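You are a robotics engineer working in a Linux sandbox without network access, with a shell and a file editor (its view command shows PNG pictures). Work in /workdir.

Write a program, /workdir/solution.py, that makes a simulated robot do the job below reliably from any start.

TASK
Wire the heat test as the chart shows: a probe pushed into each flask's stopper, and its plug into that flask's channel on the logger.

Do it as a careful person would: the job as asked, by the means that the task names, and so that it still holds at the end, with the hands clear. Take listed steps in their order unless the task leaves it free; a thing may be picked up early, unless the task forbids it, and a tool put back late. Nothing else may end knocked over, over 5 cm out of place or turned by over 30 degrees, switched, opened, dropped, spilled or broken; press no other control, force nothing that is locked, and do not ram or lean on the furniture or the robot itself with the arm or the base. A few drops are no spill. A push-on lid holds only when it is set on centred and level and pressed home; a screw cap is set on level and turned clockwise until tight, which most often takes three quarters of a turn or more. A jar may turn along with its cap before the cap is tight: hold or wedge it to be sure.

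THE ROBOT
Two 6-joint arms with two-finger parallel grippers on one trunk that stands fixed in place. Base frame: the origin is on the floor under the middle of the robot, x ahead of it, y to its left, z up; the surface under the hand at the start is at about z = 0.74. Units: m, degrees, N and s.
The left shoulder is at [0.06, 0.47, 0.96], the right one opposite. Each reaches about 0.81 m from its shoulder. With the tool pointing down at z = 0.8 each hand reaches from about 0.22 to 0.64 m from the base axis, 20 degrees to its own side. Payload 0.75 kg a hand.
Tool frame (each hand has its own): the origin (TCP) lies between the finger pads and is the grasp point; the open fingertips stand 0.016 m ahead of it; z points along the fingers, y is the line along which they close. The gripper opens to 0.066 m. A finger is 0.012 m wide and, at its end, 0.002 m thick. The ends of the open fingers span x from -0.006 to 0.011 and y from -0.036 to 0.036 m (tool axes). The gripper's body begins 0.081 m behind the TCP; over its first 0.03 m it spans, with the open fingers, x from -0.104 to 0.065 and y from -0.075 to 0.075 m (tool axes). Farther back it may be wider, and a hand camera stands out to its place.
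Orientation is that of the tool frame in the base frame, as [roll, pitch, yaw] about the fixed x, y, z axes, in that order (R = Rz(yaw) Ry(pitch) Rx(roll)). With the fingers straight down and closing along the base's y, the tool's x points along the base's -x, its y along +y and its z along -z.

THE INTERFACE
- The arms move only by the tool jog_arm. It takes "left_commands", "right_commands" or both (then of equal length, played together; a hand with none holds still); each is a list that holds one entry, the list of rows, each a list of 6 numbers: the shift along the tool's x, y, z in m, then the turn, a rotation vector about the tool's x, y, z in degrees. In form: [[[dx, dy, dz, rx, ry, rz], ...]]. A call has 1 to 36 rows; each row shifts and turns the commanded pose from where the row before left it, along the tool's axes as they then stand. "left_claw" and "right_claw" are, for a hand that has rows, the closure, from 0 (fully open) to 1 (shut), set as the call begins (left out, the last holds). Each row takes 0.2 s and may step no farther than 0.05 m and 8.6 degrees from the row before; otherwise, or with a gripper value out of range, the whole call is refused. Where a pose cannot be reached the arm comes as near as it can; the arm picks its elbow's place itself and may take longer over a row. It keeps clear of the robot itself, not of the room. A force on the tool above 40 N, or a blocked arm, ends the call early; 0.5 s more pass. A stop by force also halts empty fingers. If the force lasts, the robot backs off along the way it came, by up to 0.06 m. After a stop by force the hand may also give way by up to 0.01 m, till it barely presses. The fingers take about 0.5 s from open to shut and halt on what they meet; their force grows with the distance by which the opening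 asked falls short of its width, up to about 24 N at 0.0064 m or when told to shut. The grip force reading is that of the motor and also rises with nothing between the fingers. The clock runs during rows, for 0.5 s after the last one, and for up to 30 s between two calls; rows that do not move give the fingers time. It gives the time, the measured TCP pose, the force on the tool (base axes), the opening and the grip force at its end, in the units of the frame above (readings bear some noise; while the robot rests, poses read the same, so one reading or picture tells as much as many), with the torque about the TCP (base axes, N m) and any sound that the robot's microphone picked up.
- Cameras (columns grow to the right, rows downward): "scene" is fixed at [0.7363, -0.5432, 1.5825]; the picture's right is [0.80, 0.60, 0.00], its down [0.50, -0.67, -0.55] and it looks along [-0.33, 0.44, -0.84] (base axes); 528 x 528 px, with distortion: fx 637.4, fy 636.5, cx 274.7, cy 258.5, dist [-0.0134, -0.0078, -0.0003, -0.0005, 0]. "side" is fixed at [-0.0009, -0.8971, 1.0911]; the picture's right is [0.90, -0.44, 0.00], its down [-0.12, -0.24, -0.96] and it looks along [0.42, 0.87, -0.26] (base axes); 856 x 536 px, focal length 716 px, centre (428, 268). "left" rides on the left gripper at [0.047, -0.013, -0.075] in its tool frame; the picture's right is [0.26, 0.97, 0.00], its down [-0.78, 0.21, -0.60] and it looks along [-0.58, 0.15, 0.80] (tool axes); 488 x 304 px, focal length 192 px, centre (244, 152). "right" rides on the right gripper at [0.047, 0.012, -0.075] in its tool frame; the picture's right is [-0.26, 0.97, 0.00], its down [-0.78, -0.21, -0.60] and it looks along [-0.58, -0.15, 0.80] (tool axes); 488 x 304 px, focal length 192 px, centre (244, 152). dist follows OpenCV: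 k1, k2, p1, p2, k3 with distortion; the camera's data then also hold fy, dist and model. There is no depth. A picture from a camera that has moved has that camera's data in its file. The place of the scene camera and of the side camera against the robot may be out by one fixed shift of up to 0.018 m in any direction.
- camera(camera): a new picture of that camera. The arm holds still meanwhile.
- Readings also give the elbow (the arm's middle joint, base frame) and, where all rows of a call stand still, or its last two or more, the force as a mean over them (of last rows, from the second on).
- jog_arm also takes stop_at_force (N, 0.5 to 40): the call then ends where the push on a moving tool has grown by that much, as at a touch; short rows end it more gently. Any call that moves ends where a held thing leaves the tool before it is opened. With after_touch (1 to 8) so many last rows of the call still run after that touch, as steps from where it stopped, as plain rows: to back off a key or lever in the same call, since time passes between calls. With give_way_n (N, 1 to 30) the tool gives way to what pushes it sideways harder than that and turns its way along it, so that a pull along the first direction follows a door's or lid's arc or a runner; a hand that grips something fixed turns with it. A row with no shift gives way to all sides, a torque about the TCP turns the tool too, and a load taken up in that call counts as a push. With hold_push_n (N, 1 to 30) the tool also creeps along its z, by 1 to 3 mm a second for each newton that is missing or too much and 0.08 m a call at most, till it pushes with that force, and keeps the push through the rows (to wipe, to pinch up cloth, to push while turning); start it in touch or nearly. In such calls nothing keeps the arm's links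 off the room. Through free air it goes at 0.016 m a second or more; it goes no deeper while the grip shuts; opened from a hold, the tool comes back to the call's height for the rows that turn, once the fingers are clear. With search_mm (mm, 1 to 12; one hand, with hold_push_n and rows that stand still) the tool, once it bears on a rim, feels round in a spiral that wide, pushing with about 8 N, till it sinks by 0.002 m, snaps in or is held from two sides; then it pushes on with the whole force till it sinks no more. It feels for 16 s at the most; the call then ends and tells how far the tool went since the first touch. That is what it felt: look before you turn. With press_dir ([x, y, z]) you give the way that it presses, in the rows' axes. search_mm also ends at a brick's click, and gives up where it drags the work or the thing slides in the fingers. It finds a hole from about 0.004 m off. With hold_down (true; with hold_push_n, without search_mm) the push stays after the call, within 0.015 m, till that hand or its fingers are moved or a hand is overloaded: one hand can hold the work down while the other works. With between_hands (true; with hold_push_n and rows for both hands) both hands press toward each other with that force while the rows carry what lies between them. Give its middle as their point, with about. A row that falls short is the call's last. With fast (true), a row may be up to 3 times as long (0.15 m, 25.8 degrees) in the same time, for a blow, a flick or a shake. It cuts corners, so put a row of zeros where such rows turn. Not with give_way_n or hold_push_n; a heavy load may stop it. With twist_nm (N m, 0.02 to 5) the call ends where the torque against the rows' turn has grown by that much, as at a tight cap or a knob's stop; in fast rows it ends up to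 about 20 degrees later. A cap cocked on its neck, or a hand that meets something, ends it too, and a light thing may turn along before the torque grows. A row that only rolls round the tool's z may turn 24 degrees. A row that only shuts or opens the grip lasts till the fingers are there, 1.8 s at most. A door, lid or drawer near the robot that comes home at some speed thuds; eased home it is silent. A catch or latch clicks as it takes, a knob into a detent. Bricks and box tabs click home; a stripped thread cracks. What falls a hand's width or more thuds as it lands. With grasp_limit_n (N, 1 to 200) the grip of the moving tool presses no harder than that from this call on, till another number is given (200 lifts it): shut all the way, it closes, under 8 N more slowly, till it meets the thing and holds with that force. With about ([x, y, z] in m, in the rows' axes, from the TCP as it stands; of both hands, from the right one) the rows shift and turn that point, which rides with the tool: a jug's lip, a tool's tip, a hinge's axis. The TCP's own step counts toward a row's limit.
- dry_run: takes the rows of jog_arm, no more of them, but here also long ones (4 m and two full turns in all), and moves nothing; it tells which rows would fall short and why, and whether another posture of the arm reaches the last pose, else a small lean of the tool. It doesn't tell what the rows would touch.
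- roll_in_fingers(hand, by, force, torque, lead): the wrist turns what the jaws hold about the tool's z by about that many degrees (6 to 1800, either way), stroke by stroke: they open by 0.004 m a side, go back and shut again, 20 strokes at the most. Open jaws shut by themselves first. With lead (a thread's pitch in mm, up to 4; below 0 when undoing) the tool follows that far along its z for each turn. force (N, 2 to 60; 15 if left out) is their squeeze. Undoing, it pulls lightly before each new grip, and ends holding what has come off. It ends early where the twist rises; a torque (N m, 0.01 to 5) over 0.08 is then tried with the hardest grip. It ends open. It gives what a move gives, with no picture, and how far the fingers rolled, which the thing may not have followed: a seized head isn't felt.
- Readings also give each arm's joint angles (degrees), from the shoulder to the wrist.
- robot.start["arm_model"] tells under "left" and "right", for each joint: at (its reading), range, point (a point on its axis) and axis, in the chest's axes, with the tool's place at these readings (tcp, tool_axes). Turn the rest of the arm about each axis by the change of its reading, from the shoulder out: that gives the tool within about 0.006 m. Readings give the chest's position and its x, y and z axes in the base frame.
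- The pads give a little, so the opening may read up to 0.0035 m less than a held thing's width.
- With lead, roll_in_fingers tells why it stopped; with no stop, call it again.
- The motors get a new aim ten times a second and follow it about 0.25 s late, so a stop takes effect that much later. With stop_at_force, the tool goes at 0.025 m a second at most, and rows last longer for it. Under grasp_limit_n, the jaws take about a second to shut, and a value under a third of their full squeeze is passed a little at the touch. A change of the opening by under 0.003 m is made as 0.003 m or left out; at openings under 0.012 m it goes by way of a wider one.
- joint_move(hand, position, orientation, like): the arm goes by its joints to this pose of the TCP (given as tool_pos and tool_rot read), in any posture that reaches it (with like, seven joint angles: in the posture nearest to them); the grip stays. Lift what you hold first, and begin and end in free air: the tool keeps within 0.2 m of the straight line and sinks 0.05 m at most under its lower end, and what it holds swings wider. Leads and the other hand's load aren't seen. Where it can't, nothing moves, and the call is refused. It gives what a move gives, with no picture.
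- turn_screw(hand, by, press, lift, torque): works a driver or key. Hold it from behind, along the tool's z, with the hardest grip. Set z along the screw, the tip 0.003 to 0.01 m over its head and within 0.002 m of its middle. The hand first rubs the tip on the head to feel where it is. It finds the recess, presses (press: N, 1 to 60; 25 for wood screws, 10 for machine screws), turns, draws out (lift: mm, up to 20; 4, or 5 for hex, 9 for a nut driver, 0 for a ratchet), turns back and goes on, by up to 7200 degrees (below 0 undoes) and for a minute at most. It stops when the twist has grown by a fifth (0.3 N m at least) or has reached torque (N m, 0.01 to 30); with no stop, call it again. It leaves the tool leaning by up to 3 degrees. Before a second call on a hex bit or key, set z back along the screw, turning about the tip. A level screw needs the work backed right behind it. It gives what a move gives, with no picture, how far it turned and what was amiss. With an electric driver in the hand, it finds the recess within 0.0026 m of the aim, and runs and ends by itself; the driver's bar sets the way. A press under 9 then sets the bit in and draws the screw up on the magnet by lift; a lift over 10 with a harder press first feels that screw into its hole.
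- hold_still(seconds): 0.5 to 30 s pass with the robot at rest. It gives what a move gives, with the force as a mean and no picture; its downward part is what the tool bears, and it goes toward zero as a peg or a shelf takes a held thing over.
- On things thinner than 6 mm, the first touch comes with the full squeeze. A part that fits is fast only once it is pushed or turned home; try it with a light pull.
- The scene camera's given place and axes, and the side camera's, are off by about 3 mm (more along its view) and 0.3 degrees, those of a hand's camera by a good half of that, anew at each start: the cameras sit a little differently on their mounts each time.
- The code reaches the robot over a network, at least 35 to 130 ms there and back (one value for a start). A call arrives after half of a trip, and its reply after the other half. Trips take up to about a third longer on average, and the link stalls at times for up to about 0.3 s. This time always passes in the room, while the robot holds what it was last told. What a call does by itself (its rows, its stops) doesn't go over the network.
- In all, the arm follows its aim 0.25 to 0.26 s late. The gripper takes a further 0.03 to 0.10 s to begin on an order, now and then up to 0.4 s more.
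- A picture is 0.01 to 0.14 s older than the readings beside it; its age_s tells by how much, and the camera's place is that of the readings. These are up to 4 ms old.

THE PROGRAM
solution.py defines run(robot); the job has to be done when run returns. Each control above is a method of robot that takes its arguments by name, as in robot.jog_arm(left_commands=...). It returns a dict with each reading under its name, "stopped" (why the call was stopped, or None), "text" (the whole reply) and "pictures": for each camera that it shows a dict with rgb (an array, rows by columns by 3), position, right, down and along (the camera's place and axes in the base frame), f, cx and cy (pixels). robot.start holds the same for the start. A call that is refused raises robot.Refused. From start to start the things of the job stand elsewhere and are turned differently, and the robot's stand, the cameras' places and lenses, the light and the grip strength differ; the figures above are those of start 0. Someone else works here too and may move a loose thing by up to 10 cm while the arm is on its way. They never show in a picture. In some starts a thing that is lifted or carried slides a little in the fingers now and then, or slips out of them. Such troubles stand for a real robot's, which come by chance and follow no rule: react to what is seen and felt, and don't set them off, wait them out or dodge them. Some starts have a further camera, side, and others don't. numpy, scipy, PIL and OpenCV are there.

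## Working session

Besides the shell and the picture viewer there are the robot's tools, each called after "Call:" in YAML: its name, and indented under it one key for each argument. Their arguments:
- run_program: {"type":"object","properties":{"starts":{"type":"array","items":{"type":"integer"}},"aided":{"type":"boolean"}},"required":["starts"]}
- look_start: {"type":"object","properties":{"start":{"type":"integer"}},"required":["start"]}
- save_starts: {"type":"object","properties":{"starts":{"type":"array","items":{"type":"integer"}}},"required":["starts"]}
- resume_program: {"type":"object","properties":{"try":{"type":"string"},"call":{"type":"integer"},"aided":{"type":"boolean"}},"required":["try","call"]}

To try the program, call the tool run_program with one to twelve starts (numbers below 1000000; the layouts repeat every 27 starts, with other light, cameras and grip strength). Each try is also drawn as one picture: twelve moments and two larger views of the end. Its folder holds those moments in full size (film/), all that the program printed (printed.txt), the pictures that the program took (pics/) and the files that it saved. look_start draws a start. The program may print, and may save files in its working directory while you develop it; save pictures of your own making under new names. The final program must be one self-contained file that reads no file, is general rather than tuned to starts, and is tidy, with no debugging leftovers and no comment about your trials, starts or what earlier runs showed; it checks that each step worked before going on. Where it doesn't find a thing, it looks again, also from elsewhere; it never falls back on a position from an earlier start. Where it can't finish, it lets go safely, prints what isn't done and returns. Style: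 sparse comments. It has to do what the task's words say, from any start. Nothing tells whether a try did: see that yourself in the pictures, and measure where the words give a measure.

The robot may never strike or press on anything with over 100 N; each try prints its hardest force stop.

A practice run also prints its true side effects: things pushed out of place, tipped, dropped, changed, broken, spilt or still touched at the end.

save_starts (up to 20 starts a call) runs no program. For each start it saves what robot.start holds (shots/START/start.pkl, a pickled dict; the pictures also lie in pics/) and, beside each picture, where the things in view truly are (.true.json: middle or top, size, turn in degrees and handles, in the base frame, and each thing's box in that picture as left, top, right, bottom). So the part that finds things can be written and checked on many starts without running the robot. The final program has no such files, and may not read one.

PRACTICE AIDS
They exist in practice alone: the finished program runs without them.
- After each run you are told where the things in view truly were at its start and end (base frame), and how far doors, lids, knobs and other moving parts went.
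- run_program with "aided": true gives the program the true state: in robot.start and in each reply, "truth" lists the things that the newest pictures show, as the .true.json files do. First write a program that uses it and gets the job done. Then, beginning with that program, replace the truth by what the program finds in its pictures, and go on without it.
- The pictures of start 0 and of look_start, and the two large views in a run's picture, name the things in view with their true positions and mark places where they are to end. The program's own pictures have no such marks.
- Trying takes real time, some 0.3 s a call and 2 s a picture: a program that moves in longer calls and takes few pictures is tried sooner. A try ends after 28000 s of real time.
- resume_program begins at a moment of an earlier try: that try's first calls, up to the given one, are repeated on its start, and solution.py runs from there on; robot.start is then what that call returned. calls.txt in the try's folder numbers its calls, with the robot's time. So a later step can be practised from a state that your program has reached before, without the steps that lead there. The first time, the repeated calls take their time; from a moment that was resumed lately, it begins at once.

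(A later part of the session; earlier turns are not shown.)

```bash
cd /workdir && cat src/h_loose.py src/i_job.py; cat build.py dev/head.py dev/sub.py
```

```text
class Loose:
    """The parts of one kind that are not yet in place, each under a number that stays with it, and their arm."""

    def __init__(self, room, kind, arm):
        self.room, self.kind, self.arm = room, kind, arm
        self.parts, self.seen = {}, set()
        self.failed, self.laid = defaultdict(list), defaultdict(list)
        self.missed = np.zeros(3)
        self.held = None

    def note(self, shots, count):
        """Number the parts that these pictures show, and keep numbers for those still to be found."""
        centre = np.array([0.38, 0.32 * self.arm.sign, self.room.table + RADIUS])
        parts = distinct([part for shot in shots if shot.arm is self.arm for part in self.find(shot, centre, (0.22, 0.32))])
        self.parts = dict(enumerate((parts + [Part(centre, self.arm.sign * Y, 0)] * count)[:count]))

    def others(self, number):
        return [part for n, part in self.parts.items() if n != number]

    def plan(self, number, working):
        return plan_grasp(self.room, self.arm, self.kind, self.parts[number], self.others(number), working, self.failed[number])

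    def find(self, shot, centre, half):
        parts = find_parts(shot, self.kind, np.r_[centre[:2], self.room.table + RADIUS], half)
        return [part for part in parts if part.score > 0.25 and self.room.in_sight(shot.origin, part.centre)]

    def look(self, points, used, found):
        """Take one more picture of some of these points; returns those that it could not show."""
        shot, rest = self.room.look_at(self.arm, points, used)
        if shot:
            found[:] = distinct(found + self.find(shot, shot.origin, 0.28))
        return rest

    def match(self, found):
        """Give the found parts their numbers, so that as few as possible have moved."""
        if not found:
            return {}
        numbers = list(self.parts)
        cost = [[np.sqrt(length(old.centre - new.centre) + 0.02 * length(old.axis - new.axis) + 0.002) - 0.01 * new.score
                 for new in found] for old in self.parts.values()]
        return {numbers[i]: found[j] for i, j in zip(*linear_sum_assignment(cost))}

    def scan(self, wanted):
        """Bring the places up to date, searching ever wider until the wanted parts are seen; returns the numbers seen."""
        found, used = [], []
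        points = np.array([part.centre for part in self.parts.values()])
        while len(points) and len(found) < len(self.parts):
            points = self.look(points, used, found)
        moved = [(self.parts[n].centre, part.centre) for n, part in self.match(found).items()]
        moved = [old for old, new in moved if length(new - old) > 0.05]
        if moved:
            self.look(np.array(moved), used, found)
        for reach, looks in ((0.0, 2), (0.12, 4), (0.35, 8), (1.0, 12)):
            missing = [number for number in self.parts if number not in self.match(found)]
            if not missing or (reach > 0.12 and not set(missing) & set(wanted)):
                break
            centres = np.array([self.parts[number].centre for number in missing])
            grid = sheet([0.2, -0.62, centres[0, 2]], X, Y, (0.56, 1.25), 0.05).reshape(-1, 3)
            points = np.vstack([centres, grid[(length(grid[:, None] - centres).min(1) < reach) & (self.room.distance(grid) > 0)]])
            for _ in range(looks):
                if len(points) and len(found) < len(self.parts):
                    points = self.look(points, used, found)
        seen = self.match(found)
        debug('scan', self.kind.name, len(used), 'looks;', {n: ((seen[n].centre - p.centre)[:2] * 1e3).round().tolist() if n in seen else None for n, p in self.parts.items()}, len(found))
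        self.parts.update(seen)
        self.seen = set(seen)
        return self.seen

    def pinch(self, number, grasp):
        """Come down on a part, looking again on the way, shut the fingers on it and lift it a little."""
        arm, kind = self.arm, self.kind

        def above(height):
            part = self.parts[number]
            return peering(arm, grasp_pose(kind, part.centre, part.axis, grasp)[0], height)

        def look_again():
            old = self.parts[number]
            near = [part for part in self.find(arm.shoot(), old.centre, 0.012) if part.axis @ old.axis > 0.95]
            debug('refind', near and (((near[0].centre - old.centre) * 1e3).round(1), round(np.cross(old.axis, near[0].axis)[2] / DEG, 1), round(near[0].score, 1)))
            if near:
                self.parts[number] = near[0]
            elif length(old.centre - self.missed) > 0.006:
                self.missed = old.centre
                raise Trouble(f'a {kind.name} is not where it was')

        debug('== grasp', kind.name, number, self.parts[number].centre[:2], self.parts[number].axis[:2].round(2), (np.array(grasp[:3]) / DEG).round())
        hold = grasp_pose(kind, Z, X, grasp)[1]
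        self.failed[number].append(grasp)
        arm.jaws(GAPE)
        self.room.travel(arm, above(0.05))
        look_again()
        arm.glide(above(0.022))
        look_again()
        arm.glide(above(0.006))
        arm.settle(above(0), hold.front, 0.0015)
        debug('down', ((apply(arm.tool(), hold.front) - apply(above(0), hold.front)) * 1e3).round(1), arm.force)
        arm.jaws(0)
        debug('width', arm.width)
        if not arm.holds():
            raise Trouble(f'the fingers did not close on a {kind.name} alone')
        self.held = Held(number, grasp, hold)
        arm.glide(backed_off(arm.tool(), 0.02))
        self.check_grip()
        self.failed[number].clear()

    def check_grip(self):
        if not self.arm.holds():
            self.held = None
            raise Trouble(f'a {self.kind.name} has slipped out')

    def where(self):
        """The middle of the held part."""
        front, axis = self.held.hold
        return apply(self.arm.tool(), front - self.kind.body / 2 * axis)

    def carry(self, T, tether=None):
        self.room.travel(self.arm, T, part_points(self.kind, *self.held.hold), tether)
        self.check_grip()

    def outward(self, centre):
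        """The hand pose that holds the part at a place, with its tip to the hand's own side."""
        T = grasp_pose(self.kind, np.array(centre), heading(self.arm.sign * np.radians([90, 75, 60, 45])), self.held.grasp)[0]
        return T[(self.arm.kin.room(self.arm.solve(T)) > 8 * DEG).argmax()]

    def way(self, T, tether):
        """Joint angles, some centimetres apart, that carry the held part to a pose if the other hand makes room."""
        arm, steps = self.arm, [self.arm.q]
        stops = self.room.route(arm, T, part_points(self.kind, *self.held.hold), tether, alone=True)
        if not stops:
            raise Trouble(f'no free way for a {self.kind.name}')
        for q in stops:
            far = length(arm.tool(q)[:3, 3] - arm.tool(steps[-1])[:3, 3])
            steps += list(np.linspace(steps[-1], q, 2 + int(far / 0.06))[1:])
        return steps[1:]

    def release(self):
        arm, self.held = self.arm, None
        arm.jaws(max(GAPE, arm.width + 0.005))
        if arm.tool()[2, 3] < self.room.table + 0.05:
            arm.glide(backed_off(arm.tool(), 0.04))

    def lay_down(self, tether=None):
        """Put the held part on a free place where it is easy to take."""
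        self.check_grip()
        number, grasp, _ = self.held
        part = plan_place(self.room, self.arm, self.kind, self.parts[number], self.others(number), grasp, tether, self.laid[number])
        self.laid[number].append(part.centre)
        debug('lay', self.kind.name, number, part.centre[:2], part.axis[:2].round(2), tether is None or round(length(part.centre - tether), 2))
        T = grasp_pose(self.kind, part.centre, part.axis, grasp)[0]
        self.carry(backed_off(T, 0.035), tether)
        self.parts[number] = part
        self.arm.glide(backed_off(T, 0.012))
        self.arm.glide(shifted(T, 0.002 * Z), 0.004)
        self.release()

    def pick_up(self, number):
        """Pick a part up in whatever way is easiest."""
        plans = [plan for plan in (self.plan(number, False), self.plan(number, True)) if plan]
        if not plans:
            raise Trouble(f'a {self.kind.name} lies where it cannot be gripped')
        self.pinch(number, min(plans, key=lambda plan: plan[1])[0])

    def take(self, number, tether=None):
        """Pick a part up for its insertion; one that lies awkwardly is first laid elsewhere."""
        fine, rough = self.plan(number, True), self.plan(number, False)
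        debug('plans', fine and round(fine[1]), rough and round(rough[1]))
        if not fine or (rough and fine[1] > rough[1] + 25):
            self.pick_up(number)
            self.lay_down(tether)
            self.locate(number)
            fine = self.plan(number, True)
        if not fine:
            raise Trouble(f'a {self.kind.name} lies where it cannot be gripped')
        self.pinch(number, fine[0])

    def locate(self, number):
        if number not in self.scan([number]):
            raise Trouble(f'a {self.kind.name} was not found')

    def fitting(self, index):
        """Raise the held part, and see how it lies in the hand."""
        self.arm.glide(shifted(self.arm.tool(), max(self.room.table + 0.06 - self.where()[2], 0) * Z), 0.015)
        self.check_grip()
        hold = measure_hold([self.arm.shoot()], self.kind, self.held.hold)[0]
        return Fitting(self.room, self.arm, self.kind, hold, self.room.opening(self.kind, index))

    def insert(self, fitting, index, tether):
        """Put the held part into an opening; True if it went home."""
        fitting.enter(tether)
        home = fitting.seat()
        self.room.standing.append((self.kind, index))
        del self.parts[self.held.number]
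        self.held = None
        return home


# x, y, z, yaw, tilt and bank of the left hand; the right one mirrors them.
SURVEY = [(0.30, 0.20, 1.05, 0, -10, 0), (0.40, 0.16, 1.04, -30, -15, 0), (0.42, 0.14, 1.00, -15, 20, 0),
          (0.34, 0.20, 1.00, 10, 35, 0), (0.42, 0.30, 1.08, -35, 30, 0), (0.36, 0.36, 1.12, -40, 0, -20),
          (0.42, 0.40, 1.02, 0, -15, 0), (0.28, 0.40, 1.00, 20, -20, 0), (0.30, 0.30, 0.98, -70, -35, 0),
          (0.38, 0.26, 1.00, -90, -45, 0), (0.36, 0.18, 1.06, -90, -20, 20), (0.30, 0.14, 1.10, -45, 5, 15)]


def sweep(arm, offset):
    """Pictures of the table from many sides."""
    arm.jaws(arm.OPENING)
    shots = [arm.shoot()]
    for x, y, z, yaw, tilt, bank in SURVEY:
        R = aimed(arm.sign * yaw * DEG, tilt * DEG, arm.sign * bank * DEG)
        q = arm.solve(pose(np.add([x, y, z], offset) * [1, arm.sign, 1], R))
        if arm.kin.room(q) > -4 * DEG:
            arm.move(q, 0.035)
            shots.append(arm.shoot())
    return shots


def attempt(step, *args):
    """Run a step that the job can do without."""
    try:
        step(*args)
    except Trouble as trouble:
        print(f'Going on although {trouble}.')


class Job:
    def __init__(self, robot):
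        self.arms = self.left, self.right = [Arm(robot, side) for side in ('left', 'right')]
        self.room = Room(self.arms)
        self.probes = self.plugs = None
        self.wiring = []
        self.partner = {}
        self.plugged = {}
        self.tries = Counter()
        self.undone = []

    def survey(self):
        """Calibrate both arms, find the logger, the flasks and the leads, and read the chart."""
        for arm in self.arms:
            arm.move(arm.solve(parked(arm)), 0.035)
        for offset in ((0, 0, 0), (0.015, -0.03, 0.01), (-0.02, 0.03, 0.015), (0, -0.06, 0.02)):
            self.room, shots = Room(self.arms), []
            for arm in self.arms:
                shots += sweep(arm, offset)
                self.room.park(arm)
            try:
                return self.understand(shots)
            except Trouble as trouble:
                print(f'Looking again: {trouble}.')
        raise Trouble('the bench could not be made out')

    def understand(self, shots):
        room, points = self.room, calibrate(self.arms, shots)
        room.sockets = find_sockets(shots, np.array([0.52, -0.08, room.table + LOGGER_HEIGHT]), (0.17, 0.42))
        if room.sockets is None:
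            raise Trouble('the logger was not found')
        room.table = np.median(room.sockets[:, 2]) - LOGGER_HEIGHT
        holes = find_flasks(shots, np.array([0.54, 0.22, room.table + FLASK_HEIGHT]), (0.16, 0.36))
        room.holes = sorted(holes, key=lambda hole: length(hole - room.sockets[0]))
        room.chart = find_chart(points, room.logger_frame())
        room.marks = top_marks(shots, room.logger_frame(), 0.14)[0]
        room.clutter = find_clutter(shots, room.table)
        self.wiring = read_chart(shots, room)
        self.probes, self.plugs = Loose(room, PROBE, self.left), Loose(room, PLUG, self.right)
        for loose in (self.probes, self.plugs):
            loose.note(shots, len(self.wiring))
        debug('table', room.table, 'wiring', np.array(self.wiring).T.tolist(), [[p.centre[:2].round(3).tolist() for p in l.parts.values()] for l in (self.probes, self.plugs)])

    def tether(self, probe):
        """Where the other end of a probe's lead is held fast, if it is."""
        for socket, number in self.plugged.items():
            if number == probe:
                return self.room.sockets[socket] + (PLUG.body + BOOT) * Z
        return self.plugs.where() if self.plugs.held else None

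    def next_plug(self):
        """The plug in sight that lies farthest back, unless another lead runs along it or it has given trouble."""
        plugs = self.plugs

        def cost(number):
            centre = plugs.parts[number].centre
            crowded = any(lead_distance(centre, other) < 0.02 for other in plugs.others(number))
            stuck = not (plugs.plan(number, False) or plugs.plan(number, True))
            return 0.1 * crowded + 0.04 * self.tries[number] + stuck - centre[0]

        if not plugs.scan([]) and not plugs.scan(plugs.parts):
            raise Trouble('a plug was not found')
        return min(plugs.seen, key=cost)

    def tug(self):
        """Lift the held plug until one probe follows; returns that probe's number."""
        probes, plugs = self.probes, self.plugs
        free = [n for n in probes.parts if n not in self.partner.values()]
        if len(free) == 1:
            return free[0]
        for rise in (0.05, 0.04, 0.04, 0.03, 0.03):
            before, known = dict(probes.parts), probes.seen
            away = unit((plugs.where() - np.mean([before[n].centre for n in free], 0)) * [0.3, 1, 0])
            plugs.carry(shifted(self.right.tool(), 0.018 * away + rise * Z))
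            known = known & probes.scan(free)
            gone = {n: (probes.parts[n].centre - before[n].centre) @ away for n in free}
            first, second = sorted(free, key=gone.get)[::-1][:2]
            if known >= set(free) and 0.009 < gone[first] < 0.06 and gone[second] < 0.4 * gone[first]:
                return first
        plugs.failed[plugs.held.number].append(plugs.held.grasp)
        raise Trouble('no single probe followed a plug')

    def carry_lead(self, probe_pose, plug_pose):
        """Carry both ends of a lead in turns, the probe going ahead as far as the lead allows."""
        probe_way, plug_way = self.probes.way(probe_pose, plug_pose[:3, 3]), self.plugs.way(plug_pose, self.probes.where())
        while probe_way or plug_way:
            slack = probe_way and length(self.left.tool(probe_way[0])[:3, 3] - self.right.tool()[:3, 3]) < SPAN + 0.01
            loose, way = (self.probes, probe_way) if slack or not plug_way else (self.plugs, plug_way)
            loose.arm.move(way.pop(0), 0.022)
            debug('  carry', loose.kind.name, loose.where().round(2), round(length(self.probes.where() - self.plugs.where()), 2), loose.arm.force)
            loose.check_grip()
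            if length(loose.arm.force[:2]) > 20:
                raise Trouble('a lead has caught on something')

    def plug_in(self, socket):
        """Take a lead by both ends; the probe is held out, so that the lead hangs clear of the logger."""
        room, probes, plugs = self.room, self.probes, self.plugs
        probes.scan(probes.parts)
        room.follow_logger(self.right)
        plug = self.next_plug()
        self.tries[plug] += 1
        plugs.take(plug)
        if plug not in self.partner:
            self.partner[plug] = self.tug()
            debug('partner', self.partner)
        probe, fitting = self.partner[plug], plugs.fitting(socket)
        aside = probes.parts[probe].centre[1] - 0.48
        if plugs.where()[1] > aside + 0.03:
            plugs.carry(plugs.outward([0.34, aside, room.table + 0.08]))
        probes.locate(probe)
        probes.pick_up(probe)
        anchor = fitting.spot + (PLUG.body + BOOT) * Z
        self.carry_lead(plan_hold_out(room, self.left, probes.held.grasp, anchor), fitting.hovering())
        home = plugs.insert(fitting, socket, probes.where())
        self.plugged[socket] = probe
        self.free_hands()
        return home

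    def probe_in(self, socket, flask):
        probes, probe = self.probes, self.plugged[socket]
        probes.locate(probe)
        probes.take(probe, self.tether(probe))
        return probes.insert(probes.fitting(flask), flask, self.tether(probe))

    def free_hands(self):
        """Put down or let go of whatever the fingers have."""
        for loose in (self.probes, self.plugs):
            for _ in range(3):
                if loose.held:
                    attempt(loose.lay_down, self.tether(loose.held.number) if loose is self.probes else None)
            if loose.held or loose.arm.width < GAPE - 0.005:
                attempt(loose.release)

    def persist(self, what, step, *args):
        """Try a step until it works, and note it if it does not."""
        for _ in range(8):
            try:
                if step(*args):
                    return
                break
            except Trouble as trouble:
                print(f'Trying again with {what}: {trouble}.')
                self.free_hands()
        self.undone.append(what)

    def wire(self):
        for socket, _ in self.wiring:
            self.persist(f'the plug for socket {socket + 1}', self.plug_in, socket)
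        attempt(self.room.park, self.right)
        for socket, flask in sorted(self.wiring, key=lambda pair: pair[1]):
            if socket in self.plugged:
                self.persist(f'the probe for socket {socket + 1}', self.probe_in, socket, flask)
        attempt(self.room.park, self.left)


def run(robot):
    job = Job(robot)
    try:
        job.survey()
    except Trouble as trouble:
        print(f'Nothing is wired: {trouble}.')
        return
    job.wire()
    print('Not done: ' + ', '.join(job.undone) + '.' if job.undone else 'All leads are wired as the chart shows.')
import sys,glob
src=''.join(open(f).read() for f in sorted(glob.glob('/workdir/src/*.py')))
if __name__=='__main__':
    if sys.argv[1]=='final':
        import re
        src=re.sub(r'^ *debug\(.*\n','',src,flags=re.M)
    else:
        src+='\ndebug=print\n'+(open(sys.argv[2]).read() if len(sys.argv)>2 and sys.argv[2]!='-' else '')+open('/workdir/dev/head.py').read()+'\nRESUME=%r\n'%(sys.argv[3:] or None)
    open('/workdir/solution.py','w').write(src)


import sys, pickle, time, traceback
np.set_printoptions(precision=4, suppress=True, linewidth=200)
class Rec:
    def __init__(s, robot):
        s.r = robot; s.start = robot.start; s.Refused = robot.Refused; s.log = []; s.npic = 0; s.old = []
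        if RESUME:
            s.start, log = pickle.load(open('/workdir/runs/%s/rec.pkl' % RESUME[0], 'rb')); s.old = log[:int(RESUME[1])]
    def __getattr__(s, name):
        def call(**kw):
            assert len(s.log) < globals().get('CAP', 1500), 'cap'
            if len(s.log) < len(s.old):
                entry = s.old[len(s.log)]; assert entry[0] == name, ('replay', len(s.log), entry[0], name); s.log.append(entry)
                if isinstance(entry[2], str): raise s.Refused(entry[2])
                for k, v in kw.items():
                    if k.endswith('commands') and (np.shape(v) != np.shape(entry[1][k]) or abs(np.array(v) - entry[1][k]).max() > 2e-3): print('REPLAY DIFFERS')
                r = dict(entry[2]); r['pictures'] = {k: {**p, 'rgb': cv2.imdecode(p['rgb'], 1)} for k, p in r['pictures'].items()}
                s.npic += bool(r['pictures']); s.last = r
                return r
            try: r = getattr(s.r, name)(**kw)
            except s.Refused as e:
                s.log.append((name, kw, str(e))); raise
            c = dict(r); c['pictures'] = {k: {**p, 'rgb': cv2.imencode('.png', np.asarray(p['rgb']))[1]} for k, p in (r.get('pictures') or {}).items()}
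            s.npic += bool(c['pictures']); s.log.append((name, kw, c)); s.last = r
            return r
        return call
_run = run
def run(robot):
    rec = Rec(robot); old = sys.stdout
    class Out:
        def __init__(s): s.f = open('out.txt', 'w', buffering=1); s.nl = True
        def write(s, t):
            if s.nl and t: s.f.write('[c%d p%d] ' % (len(rec.log), rec.npic))
            s.f.write(t); s.nl = t.endswith('\n') if t else s.nl
        def flush(s): pass
    sys.stdout = Out()
    try: _run(rec)
    except Exception: print(traceback.format_exc())
    finally:
        sys.stdout = old
        pickle.dump((rec.start, rec.log), open('rec.pkl', 'wb'))
        print('\n'.join(l[:130] for l in open('out.txt').read().split('\n') if re.search('] (Trying|Looking|Going|Not done|All leads|Traceback|Nothing)', l))[:700])
import re
def lead_on(self, shots):
    points = level_sheet(self.spot + 0.002 * Z, 0.016, 0.001).reshape(-1, 3)
    rgb = [shot.sample(points) for shot in shots]
    lead = np.min([np.where(shot.sees(points), orange(c) * ramp(c[:, 0] - c[:, 2], 30, 70), 1) for shot, c in zip(shots, rgb)], 0)
    lead = (points - self.spot)[(lead > 0.5) & np.any([shot.sees(points) for shot in shots], 0)] * [1, 1, 0]
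    return int((length(lead) < RADIUS).sum()), len(lead)
def sub(f,a,b,n=1):
    s=open('/workdir/src/'+f).read(); assert s.count(a)>=1,(f,a); open('/workdir/src/'+f,'w').write(s.replace(a,b) if n==0 else s.replace(a,b,n))
def between(f,a,b,new):
    s=open('/workdir/src/'+f).read(); i=s.index(a); j=s.index(b,i+len(a)) if b else len(s); open('/workdir/src/'+f,'w').write(s[:i]+new+s[j:])
```

```bash
cd /workdir && cp -r src dev/src_ctx8 && cat src/d_read.py && cat dev/lg.sh dev/off.py && dev/lg.sh 32:46 0 2000 | grep -n -B8 'stopped' | cut -c1-170 | tail -24 && dev/lg.sh 32:53 0 2000 | grep -n -B5 'stopped' | cut -c1-170 | tail -14
```

```text
def find_chart(points, logger):
    """Foot and normal of the leaning card behind the logger, from triangulated features."""
    local = apply(inverse(logger), points)
    points = points[(abs(local - [0.22, 0, 0.11]) < [0.18, 0.35, 0.14]).all(1)]
    if len(points) < 40:
        raise Trouble('the chart was not found')
    picks = points[np.random.default_rng(0).integers(len(points), size=(2000, 3))]
    normals = unit(np.cross(picks[:, 1] - picks[:, 0], picks[:, 2] - picks[:, 0]) + 1e-12)
    normals *= -np.sign(normals[:, :1])
    on = abs(points @ normals.T - (picks[:, 0] * normals).sum(1)) < 0.003
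    card = points[on[:, (on.sum(0) * (normals[:, 0] < -0.6) * (normals[:, 2] > 0.2)).argmax()]]
    middle = card.mean(0)
    normal = np.linalg.svd(card - middle, full_matrices=False)[2][2]
    normal *= -np.sign(normal[0])
    down = np.cross(unit(np.cross(Z, normal)), normal)
    return middle + down * (logger[2, 3] - LOGGER_HEIGHT - middle[2]) / down[2], normal


def ink_of(rgb, size):
    """0 on the paper, near 1 on print narrower than size."""
    grey = np.nan_to_num(rgb.max(-1))
    paper = ndimage.uniform_filter(ndimage.grey_closing(grey, size), size // 2)
    return np.clip(1 - grey / (paper + 1), 0, 1)


def glyph(ink, blob):
    """A digit's picture, brought to a standard place and size."""
    ink = ndimage.binary_dilation(blob, iterations=2) * ramp(ink / np.percentile(ink[blob], 85), 0.25, 0.9)
    places = np.dstack(np.mgrid[:ink.shape[0], :ink.shape[1]])
    middle = np.tensordot(ink, places, 2) / ink.sum()
    spread = np.sqrt(np.tensordot(ink, (places - middle) ** 2, 2) / ink.sum())
    grid = np.dstack(np.mgrid[-2.1:2.1:42j, -2.4:2.4:28j]) * spread + middle
    picture = ndimage.map_coordinates(ink, np.moveaxis(grid, -1, 0), order=1)
    return unit((ndimage.gaussian_filter(picture, 1.3) - ndimage.gaussian_filter(picture, 5)).ravel())


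def socket_labels(shots, logger, sockets):
    labels = []
    back, right = logger[:3, 0], -logger[:3, 1]
    for socket in sockets:
        ink = ink_of(mosaic(shots, sheet(socket + 0.048 * back - 0.015 * right, -back, right, (0.037, 0.03), 0.0005), 3), 30)
        blobs, count = ndimage.label(ink > 0.5 * ink[12:-12].max())
        if not count:
            raise Trouble("the logger's labels were not legible")
        labels.append(glyph(ink, blobs == 1 + np.bincount(blobs[12:-12].ravel(), minlength=count + 1)[1:].argmax()))
    return np.array(labels)


def chart_columns(shots, room):
    """For each column of the chart, its large digit and the colour of the flask drawn above it."""
    foot, normal = room.chart
    right = unit(np.cross(Z, normal))
    down = np.cross(right, normal)
    rgb = mosaic(shots, sheet(foot - 0.3 * down - 0.4 * right, down, right, (0.3, 0.8), 0.001), 3, room)
    ink = ink_of(rgb, 24)
    blobs, _ = ndimage.label(ndimage.binary_opening(ink > 0.42, np.ones((2, 2))))
    columns = []
    for k, (rows, cols) in enumerate(ndimage.find_objects(blobs), 1):
        height, width = rows.stop - rows.start, cols.stop - cols.start
        row, col = (rows.start + rows.stop) // 2, (cols.start + cols.stop) // 2
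        if not (34 < height < 54 and 10 < width < 36 and 200 < row < 275 and 40 < col < 760):
            continue
        paper = np.median(rgb[row - 70:row - 38, col - 30:col + 30], (0, 1))
        icon = np.median(rgb[row - 145:row - 105, col - 7:col + 8], (0, 1))
        if (blobs[rows, cols] == k).mean() > 0.35 and paper.min() > 0.75 * paper.max() and np.isfinite(icon).all():
            columns.append((row, glyph(ink, blobs == k), icon / paper))
    line = np.median([row for row, _, _ in columns] or 0)
    return [column[1:] for column in columns if abs(column[0] - line) < 10]


def flask_colour(shots, hole):
    colours = []
    for shot in shots:
        facing = unit((shot.origin - hole) * [1, 1, 0])
        points = hole + FLASK_RADIUS * facing - np.linspace(0.04, 0.09, 6)[:, None] * Z
        if facing[0] < -0.55 and 0.07 < length((shot.origin - hole)[:2]) < 0.4 and shot.sees(points).all():
            colours.append(shot.sample(points))
    if not colours:
        raise Trouble("a flask's colour was not seen")
    return np.median(np.vstack(colours), 0)


def colour_marks(colours):
    colours = np.array(colours) / np.max(colours) + 0.06
    light = np.log(colours.max(1, keepdims=True))
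    return np.hstack([colours / colours.sum(1, keepdims=True), 0.15 * (light - light.mean())])


def pair_up(cost):
    """The cheapest column for each row, and how much dearer any other choice would be."""
    rows, columns = linear_sum_assignment(cost)
    others = []
    for i, j in zip(rows, columns):
        barred = cost.copy()
        barred[i, j] = 1e3
        others.append(barred[linear_sum_assignment(barred)].sum())
    return columns, min(others) - cost[rows, columns].sum()


def read_chart(shots, room):
    """Pairs of a socket's index and the index of the flask that belongs to it."""
    columns = chart_columns(shots, room)
    if len(columns) != len(room.holes) or not columns:
        raise Trouble(f'{len(columns)} entries were seen on the chart, and {len(room.holes)} flasks')
    digits, icons = zip(*columns)
    likeness = np.array(digits) @ socket_labels(shots, room.logger_frame(), room.sockets).T
    sockets, digit_margin = pair_up(1 - likeness)
    flasks, colour_margin = pair_up(length(
        colour_marks(icons)[:, None] - colour_marks([flask_colour(shots, hole) for hole in room.holes])))
    debug('chart', likeness[np.arange(len(sockets)), sockets].round(2), round(digit_margin, 2), round(colour_margin, 2))
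    if digit_margin < 0.05 or colour_margin < 0.1:
        raise Trouble('the chart was not clearly legible')
    return sorted(zip(sockets, flasks))
#!/bin/bash
# lg.sh RUN:START from to [grep -v pattern]
d=$(printf "runs/%03d_start%s" ${1%%:*} ${1##*:})
grep -v -E "${4:-push|marks|refind| down \[|width|hold |yaw|spots|tap }" /workdir/$d/out.txt | sed 's/  */ /g; s/\.0\b//g; s/-0\b\([],]\)/0\1/g' | awk -F'[c ]' -v a=$2 -v b=$3 '$2>=a&&$2<=b' | cut -c1-${W:-150}
import sys,glob,pickle,json,time
sys.path.insert(0,'/workdir')
from build import src
exec(compile(src,'/workdir/v/src.py','exec')); open('/workdir/v/src.py','w').write(src)
debug=print
np.set_printoptions(precision=4,suppress=True,linewidth=200)
class End(Exception): pass
class Replay:
    class Refused(Exception): pass
    def __init__(s,d):
        s.dir=glob.glob("/workdir/runs/"+(f"{int(d):03d}_*" if ":" not in str(d) else "%03d_start%s"%(int(d.split(":")[0]),d.split(":")[1])))[0]; s.start,s.log=pickle.load(open(s.dir+'/rec.pkl','rb')); s.i=0; s.npic=0
    def reply(s,i):
        r=s.log[i][2]
        if isinstance(r,str): raise s.Refused(r)
        r=dict(r); r['pictures']={k:{**p,'rgb':cv2.imdecode(p['rgb'],1)} for k,p in r['pictures'].items()}; return r
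    def pics(s): return [(i,k,p) for i,l in enumerate(s.log) if l[0]=='camera' for k,p in s.reply(i)['pictures'].items()]
    def __getattr__(s,name):
        def call(**kw):
            if s.i>=len(s.log) or s.log[s.i][0]!=name: raise End((s.i,name))
            s.i+=1; s.npic+=name=='camera'; s.last=s.reply(s.i-1); return s.last
        return call
def show(ims,cols=3,scale=1,name='a',labels=None):
    ims=[cv2.resize(np.ascontiguousarray(i if i.ndim==3 else np.dstack([i]*3)).clip(0,255).astype('uint8'),None,fx=scale,fy=scale,interpolation=cv2.INTER_CUBIC if scale>1 else cv2.INTER_AREA) for i in ims]
    for k,i in enumerate(ims): cv2.putText(i,str(k if labels is None else labels[k]),(3,i.shape[0]-5),0,0.5,(255,255,0),1)
    H=max(i.shape[0] for i in ims);W=max(i.shape[1] for i in ims)
    ims=[cv2.copyMakeBorder(i,0,H-i.shape[0],0,W-i.shape[1],0) for i in ims]
    while len(ims)%cols: ims.append(ims[0]*0)
    cv2.imwrite(f'/workdir/v/{name}.png',np.vstack([np.hstack(ims[i:i+cols]) for i in range(0,len(ims),cols)])[...,::-1])
def load(d):
    r=Replay(d); arms=[Arm(r,s) for s in('left','right')]; shots=[]
    for i,(name,kw,rep) in enumerate(r.log):
        if name=='camera' and kw['camera'] in('left','right'):
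            a=arms[kw['camera']=='right']; p=r.reply(i)['pictures'][a.side]
            if a.mount is None: a.mount=inverse(a.kin.tool(a.q))@camera_pose(p)
            s=Shot(a,p); s.truth=rep.get('truth'); s.call=i; shots.append(s)
        elif isinstance(rep,dict) and 'left_tool_pos' in rep:
            for a in arms: a.read(rep)
    return r,arms,shots
def grid(x0,x1,y0,y1,z,res):
    Xs,Ys=np.meshgrid(np.arange(x1,x0,-res),np.arange(y1,y0,-res),indexing='ij'); return np.dstack([Xs,Ys,Xs*0+z])
import io,contextlib,os
def loadcal(d):
    r,arms,shots=load(d); f=r.dir+'/cal.pkl'
    if os.path.exists(f):
        for a,c in zip(arms,pickle.load(open(f,'rb'))): a.calibration=c
    else:
        with contextlib.redirect_stdout(io.StringIO()): calibrate(arms,shots[:26])
        pickle.dump([a.calibration for a in arms],open(f,'wb'))
    for s in shots: s.locate()
    return r,arms,shots
94-[c337 p75] scan plug 1 looks; {3: [0, 0], 4: [0, 0]} 2
95-[c337 p75] plans 9 7
96-[c337 p75] == grasp plug 3 [ 0.2652 -0.2704] [-0.01 -1. ] [40. 0. 0.]
97-[c349 p78] scan probe 1 looks; {0: [0, 1], 1: [1, -26], 2: [0, 1], 3: [0, 1], 4: [1, 1]} 5
98-[c349 p78] partner {2: 4, 0: 3, 1: 2, 3: 1}
99-[c351 p79] pin 0 -1.1 3
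100-[c353 p80] scan probe 1 looks; {0: [0, 0], 1: [0, -1], 2: [0, 0], 3: [0, 0], 4: [0, 0]} 5
101-[c353 p80] == grasp probe 1 [0.27 0.3246] [0.03 1. ] [20. 0. 0.]
102:[c361 p82] Trying again with the plug for socket 4: the left arm was stopped (stopped in row 1 (left hand): the force on the tool passed its limit at 
--
144-[c491 p104] == grasp plug 4 [ 0.2186 -0.3165] [-0.01 -1. ] [ 0. 20. 0.]
145-[c500 p106] lay plug 4 [ 0.32 -0.32] [ 0. -1.] True
146-[c508 p107] scan plug 1 looks; {4: [-3, -1]} 1
147-[c508 p107] == grasp plug 4 [ 0.3172 -0.3211] [ 0. -1.] [43. 0. 0.]
148-[c519 p109] partner {2: 4, 0: 3, 1: 2, 3: 1, 4: 0}
149-[c521 p110] pin 0 0 3
150-[c523 p111] scan probe 1 looks; {0: [1, -21], 1: [0, 0], 2: [0, 0], 3: [0, 0], 4: [0, 0]} 5
151-[c523 p111] == grasp probe 0 [0.2293 0.3109] [-0.05 1. ] [ 0. -10. 0.]
152:[c531 p113] Trying again with the plug for socket 6: the left arm was stopped (stopped in row 1 (left hand): the force on the tool passed its limit at
71-[c257 p56] aim [-1.6 0.9 0. ] at [-0.2 0.4 0.3]
72-[c267 p56] aim [-2.3 0.3 0. ] at [-2.3 -1.2 -2.5]
73-[c283 p57] seat False 9
74-[c303 p58] seat True 1.3
75-[c303 p58] lay probe 2 [0.36 0.38] [0. 1.] 0.52
76:[c307 p58] Going on although the left arm was stopped (stopped in row 1 (left hand): the force on the tool passed its limit at 43 N (the readings are 
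```

```bash
cd /workdir && cat dev/calls.py; python3 dev/calls.py 32:46 355 364 | cut -c1-220; python3 dev/calls.py 32:46 526 533 | cut -c1-220;  python3 dev/calls.py 32:53 303 310 | cut -c1-220; grep -h 'down \[' runs/032_*/out.txt | awk '{print $0}' | sed 's/.*down//' | tr -s ' ' | head -60 | paste - - - | cut -c1-200
```

```text
# calls.py RUN:START from to
exec(open('/workdir/dev/off.py').read())
r=Replay(sys.argv[1])
for i in range(int(sys.argv[2])-1,int(sys.argv[3])):
    name,kw,rep=r.log[i]
    if isinstance(rep,str): print(i+1,name,rep); continue
    if 'left_tool_pos' not in rep: print(i+1,name,kw); continue
    side='left' if any(k.startswith('left') for k in kw) or kw.get('camera')=='left' else 'right'
    n=len(kw.get(side+'_commands',[[]])[0])
    print(i+1,name[:3],side[0],n,kw.get(side+'_claw','') and round(kw[side+'_claw'],2),round(rep['clock']),'L',np.round(rep['left_tool_pos'],3).tolist(),np.round(rep['left_wrist_force']).astype(int).tolist(),round(rep['left_gripper_width']*1e3,1),'R',np.round(rep['right_tool_pos'],3).tolist(),np.round(rep['right_wrist_force']).astype(int).tolist(),round(rep['right_gripper_width']*1e3,1),rep.get('heard') or '',rep['stopped'] or '')
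355 jog l 8  501 L [0.267, 0.327, 0.808] [1, -2, 2] 27.1 R [0.265, -0.276, 0.826] [2, 2, -2] 12.9  
356 camera {'camera': 'left'}
357 jog l 3  502 L [0.272, 0.331, 0.781] [1, -2, 2] 27.1 R [0.265, -0.276, 0.826] [1, 2, -3] 12.9  
358 camera {'camera': 'left'}
359 jog l 2  504 L [0.272, 0.331, 0.764] [-2, 3, 2] 27.1 R [0.265, -0.276, 0.826] [2, 2, -3] 12.9  
360 jog l 2  504 L [0.274, 0.328, 0.758] [-4, 2, 10] 27.4 R [0.265, -0.276, 0.826] [1, 2, -3] 12.9  
361 jog l 4 1.0 505 L [0.273, 0.328, 0.758] [0, 0, 2] 12.9 R [0.265, -0.276, 0.826] [1, 1, -1] 12.9  stopped in row 1 (left hand): the force on the tool passed its limit at 40 N (the readings are from after the stop); th
362 jog l 4 0.59 507 L [0.273, 0.328, 0.758] [-1, 1, 2] 26.7 R [0.265, -0.276, 0.826] [0, 0, -1] 12.9  
363 jog l 5  508 L [0.273, 0.329, 0.799] [0, -1, -4] 26.7 R [0.265, -0.276, 0.826] [0, 1, 0] 12.9  
364 jog r 4  512 L [0.273, 0.328, 0.8] [0, -1, -4] 26.7 R [0.32, -0.266, 0.786] [-3, -2, 2] 12.9  
526 camera {'camera': 'left'}
527 jog l 3  746 L [0.229, 0.316, 0.776] [1, 0, 2] 26.7 R [0.314, -0.31, 0.809] [1, 1, -4] 12.9  
528 camera {'camera': 'left'}
529 jog l 2  748 L [0.23, 0.316, 0.761] [0, -1, 3] 26.7 R [0.314, -0.31, 0.81] [3, 2, -4] 12.9  
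530 jog l 2  749 L [0.231, 0.316, 0.758] [-1, 5, 30] 25.4 R [0.314, -0.31, 0.81] [2, 1, -3] 12.9  
531 jog l 4 1.0 750 L [0.232, 0.316, 0.757] [2, -1, 4] 13.2 R [0.314, -0.31, 0.809] [2, 2, -1] 12.9  stopped in row 1 (left hand): the force on the tool passed its limit at 40 N (the readings are from after the stop); th
532 jog l 4 0.59 751 L [0.227, 0.316, 0.758] [-8, 1, 13] 25.7 R [0.314, -0.31, 0.81] [-2, -2, 0] 12.9  
533 jog l 5  753 L [0.235, 0.32, 0.798] [0, 0, -4] 27.4 R [0.314, -0.31, 0.81] [-1, -2, -1] 12.9  
303 camera {'camera': 'right'}
304 jog l 12  380 L [0.36, 0.378, 0.791] [2, -1, 2] 12.6 R [0.428, -0.106, 0.822] [2, 3, -3] 65.5  
305 jog l 3  381 L [0.358, 0.379, 0.768] [1, 0, 3] 12.6 R [0.428, -0.106, 0.822] [2, 2, -2] 65.5  
306 jog l 3  382 L [0.358, 0.378, 0.764] [-11, 1, 27] 12.6 R [0.428, -0.106, 0.822] [1, 3, -3] 65.5  
307 jog l 4 0.59 383 L [0.357, 0.378, 0.764] [-2, 1, 8] 25.9 R [0.428, -0.105, 0.822] [0, -1, 1] 65.5  stopped in row 1 (left hand): the force on the tool passed its limit at 43 N (the readings are from after the stop); 
308 jog l 4 0.0 385 L [0.356, 0.377, 0.764] [-3, 2, 2] 65.9 R [0.428, -0.105, 0.822] [0, 0, 1] 65.5  
309 jog l 9  387 L [0.256, 0.4, 0.957] [1, 1, -3] 65.9 R [0.428, -0.105, 0.822] [0, -1, 0] 65.5  
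310 camera {'camera': 'left'}
 [ 0.9 -0.2 -0.8] [-4. -2.1 2.5]	 [ 0.3 -0. 0.1] [ 4.4 -5. -3.1]	 [0.7 0.4 0.1] [-3.9 -3.9 2.6]
 [ 0.3 0.1 -1. ] [-4. 3. 2.7]	 [-0.7 -0.4 0.4] [ 2.5 2. -4.1]	 [ 0.1 0. -1.4] [-0.2 0.3 -2.9]
 [-0.1 -1.2 0.6] [ 2.7 3.2 -5. ]	 [ 0.5 0.1 -1.2] [-2.4 2.4 3.7]	 [ 0.1 -0.3 -0.5] [ 2.5 1.7 -2.9]
 [-0.8 0.3 -1.2] [-3.3 2.7 2.8]	 [-0.3 -0.3 -0.6] [0.2 0.9 1.6]	 [-0.1 0.8 -0.3] [ 2.6 -2.7 -4.4]
 [ 0.2 0.6 -0.8] [-2.5 4.1 3. ]	 [ 0.9 0. -0.4] [-1.2 0.8 2.2]	 [-3.8 -1.2 2.2] [-19.3 10.6 21.5]
 [-0.1 0.7 -0.9] [-3.1 1.7 2.9]	 [ 0. -0.5 -0.2] [ 2.8 -1.9 -4.6]	 [ 1.1 0.5 -0.5] [ 5.4 2.9 -4.4]
 [0.2 0.1 0.3] [-2.9 -2.6 2.7]	 [ 1.1 -1.6 1.8] [-6.4 4.5 9.9]	 [0.5 0.2 0.4] [-3.5 -3.7 3.4]
 [ 1.1 -0.8 0.1] [-3.3 2.6 3.2]	 [-0.6 -0.6 -0.6] [-2.8 -3.8 2.6]	 [-0.3 -0.1 0.5] [ 2.1 -2.1 -3.5]
 [ 1.1 -0.2 0.1] [ 0.9 1.9 -3.6]	 [ 0.2 -0.3 1. ] [ 2. -4.4 -2.1]	 [-0.4 -0.7 0.3] [1.5 0.2 6.9]
 [ 0.7 -0.7 0.1] [-4. -2.3 2. ]	 [-0.8 -0.1 0.2] [ 1.2 -1.5 6.1]	 [ 0.7 -0.6 -0.3] [-3.4 2.7 2.6]
 [ 1.1 -0.5 0.1] [-2.3 2.2 2.6]	 [ 0.7 -1.4 0.6] [ 0.5 -0.6 -3.7]	 [-0.7 0.6 0.4] [ 3.7 -3. -4.9]
 [ 0.9 -0.8 0.2] [-2.5 1.6 -1.6]	 [ 0.5 0.2 -0.8] [-2.5 2.3 2.2]	 [ 0.4 -0.3 1.1] [ 3.3 2.4 -4.5]
 [ 0.3 -0.2 2.4] [-10.2 5.5 12.3]	 [-0.8 -0. 0.5] [ 0.7 -0.4 -3.5]	 [ 1.3 -0.3 -0.6] [ 3.2 -2.1 -4.4]
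 [ 0.4 -0.6 -0.2] [ 1.8 2. -4.5]	 [-0.6 0.2 1.3] [-6.3 4.6 12.9]	 [ 0.2 1.1 -0.7] [-1.3 -1. 2.4]
 [ 0.1 -1. 0. ] [-4.1 2.5 10.4]	 [ 0.5 0.2 -0.7] [ 2.3 4.7 -3.8]	 [-0. 1.1 -0.4] [-5. 4.8 7.9]
 [0.5 0.4 1.9] [ 0.6 -2.8 17.5]	 [ 0.5 0.3 -0.1] [ 1.7 1.9 -3.5]	 [1.3 0.6 2.6] [-1.3 4.8 29.5]
 [ 0.5 0.3 -0.4] [-2.7 -2.6 2.3]	 [0.7 0. 3.6] [ 0.4 -0.4 25.2]	 [ 0.5 0.4 -0.4] [-2.7 3.1 2.3]
 [ 1. -0.8 -0.4] [-3.4 3. 5.9]	 [ 0.7 -0.4 0.9] [-3.6 5.1 4.3]	 [-0.6 -0.8 2.2] [-9.4 6.3 11.2]
 [ 0.6 0.2 -0.4] [-2.9 1.6 3.8]	 [-0.1 -0. -0.4] [-6.3 2.8 9.7]	 [ 2. -1.4 -0.8] [-6.3 2.3 11.4]
 [ 0. -0.3 -0.5] [-3.7 2.5 2.9]	 [ 0.3 -0.2 0.7] [-0.4 -0.4 0.1]	 [ 0.2 0.5 -0. ] [ 3.1 -2.9 -4. ]
```

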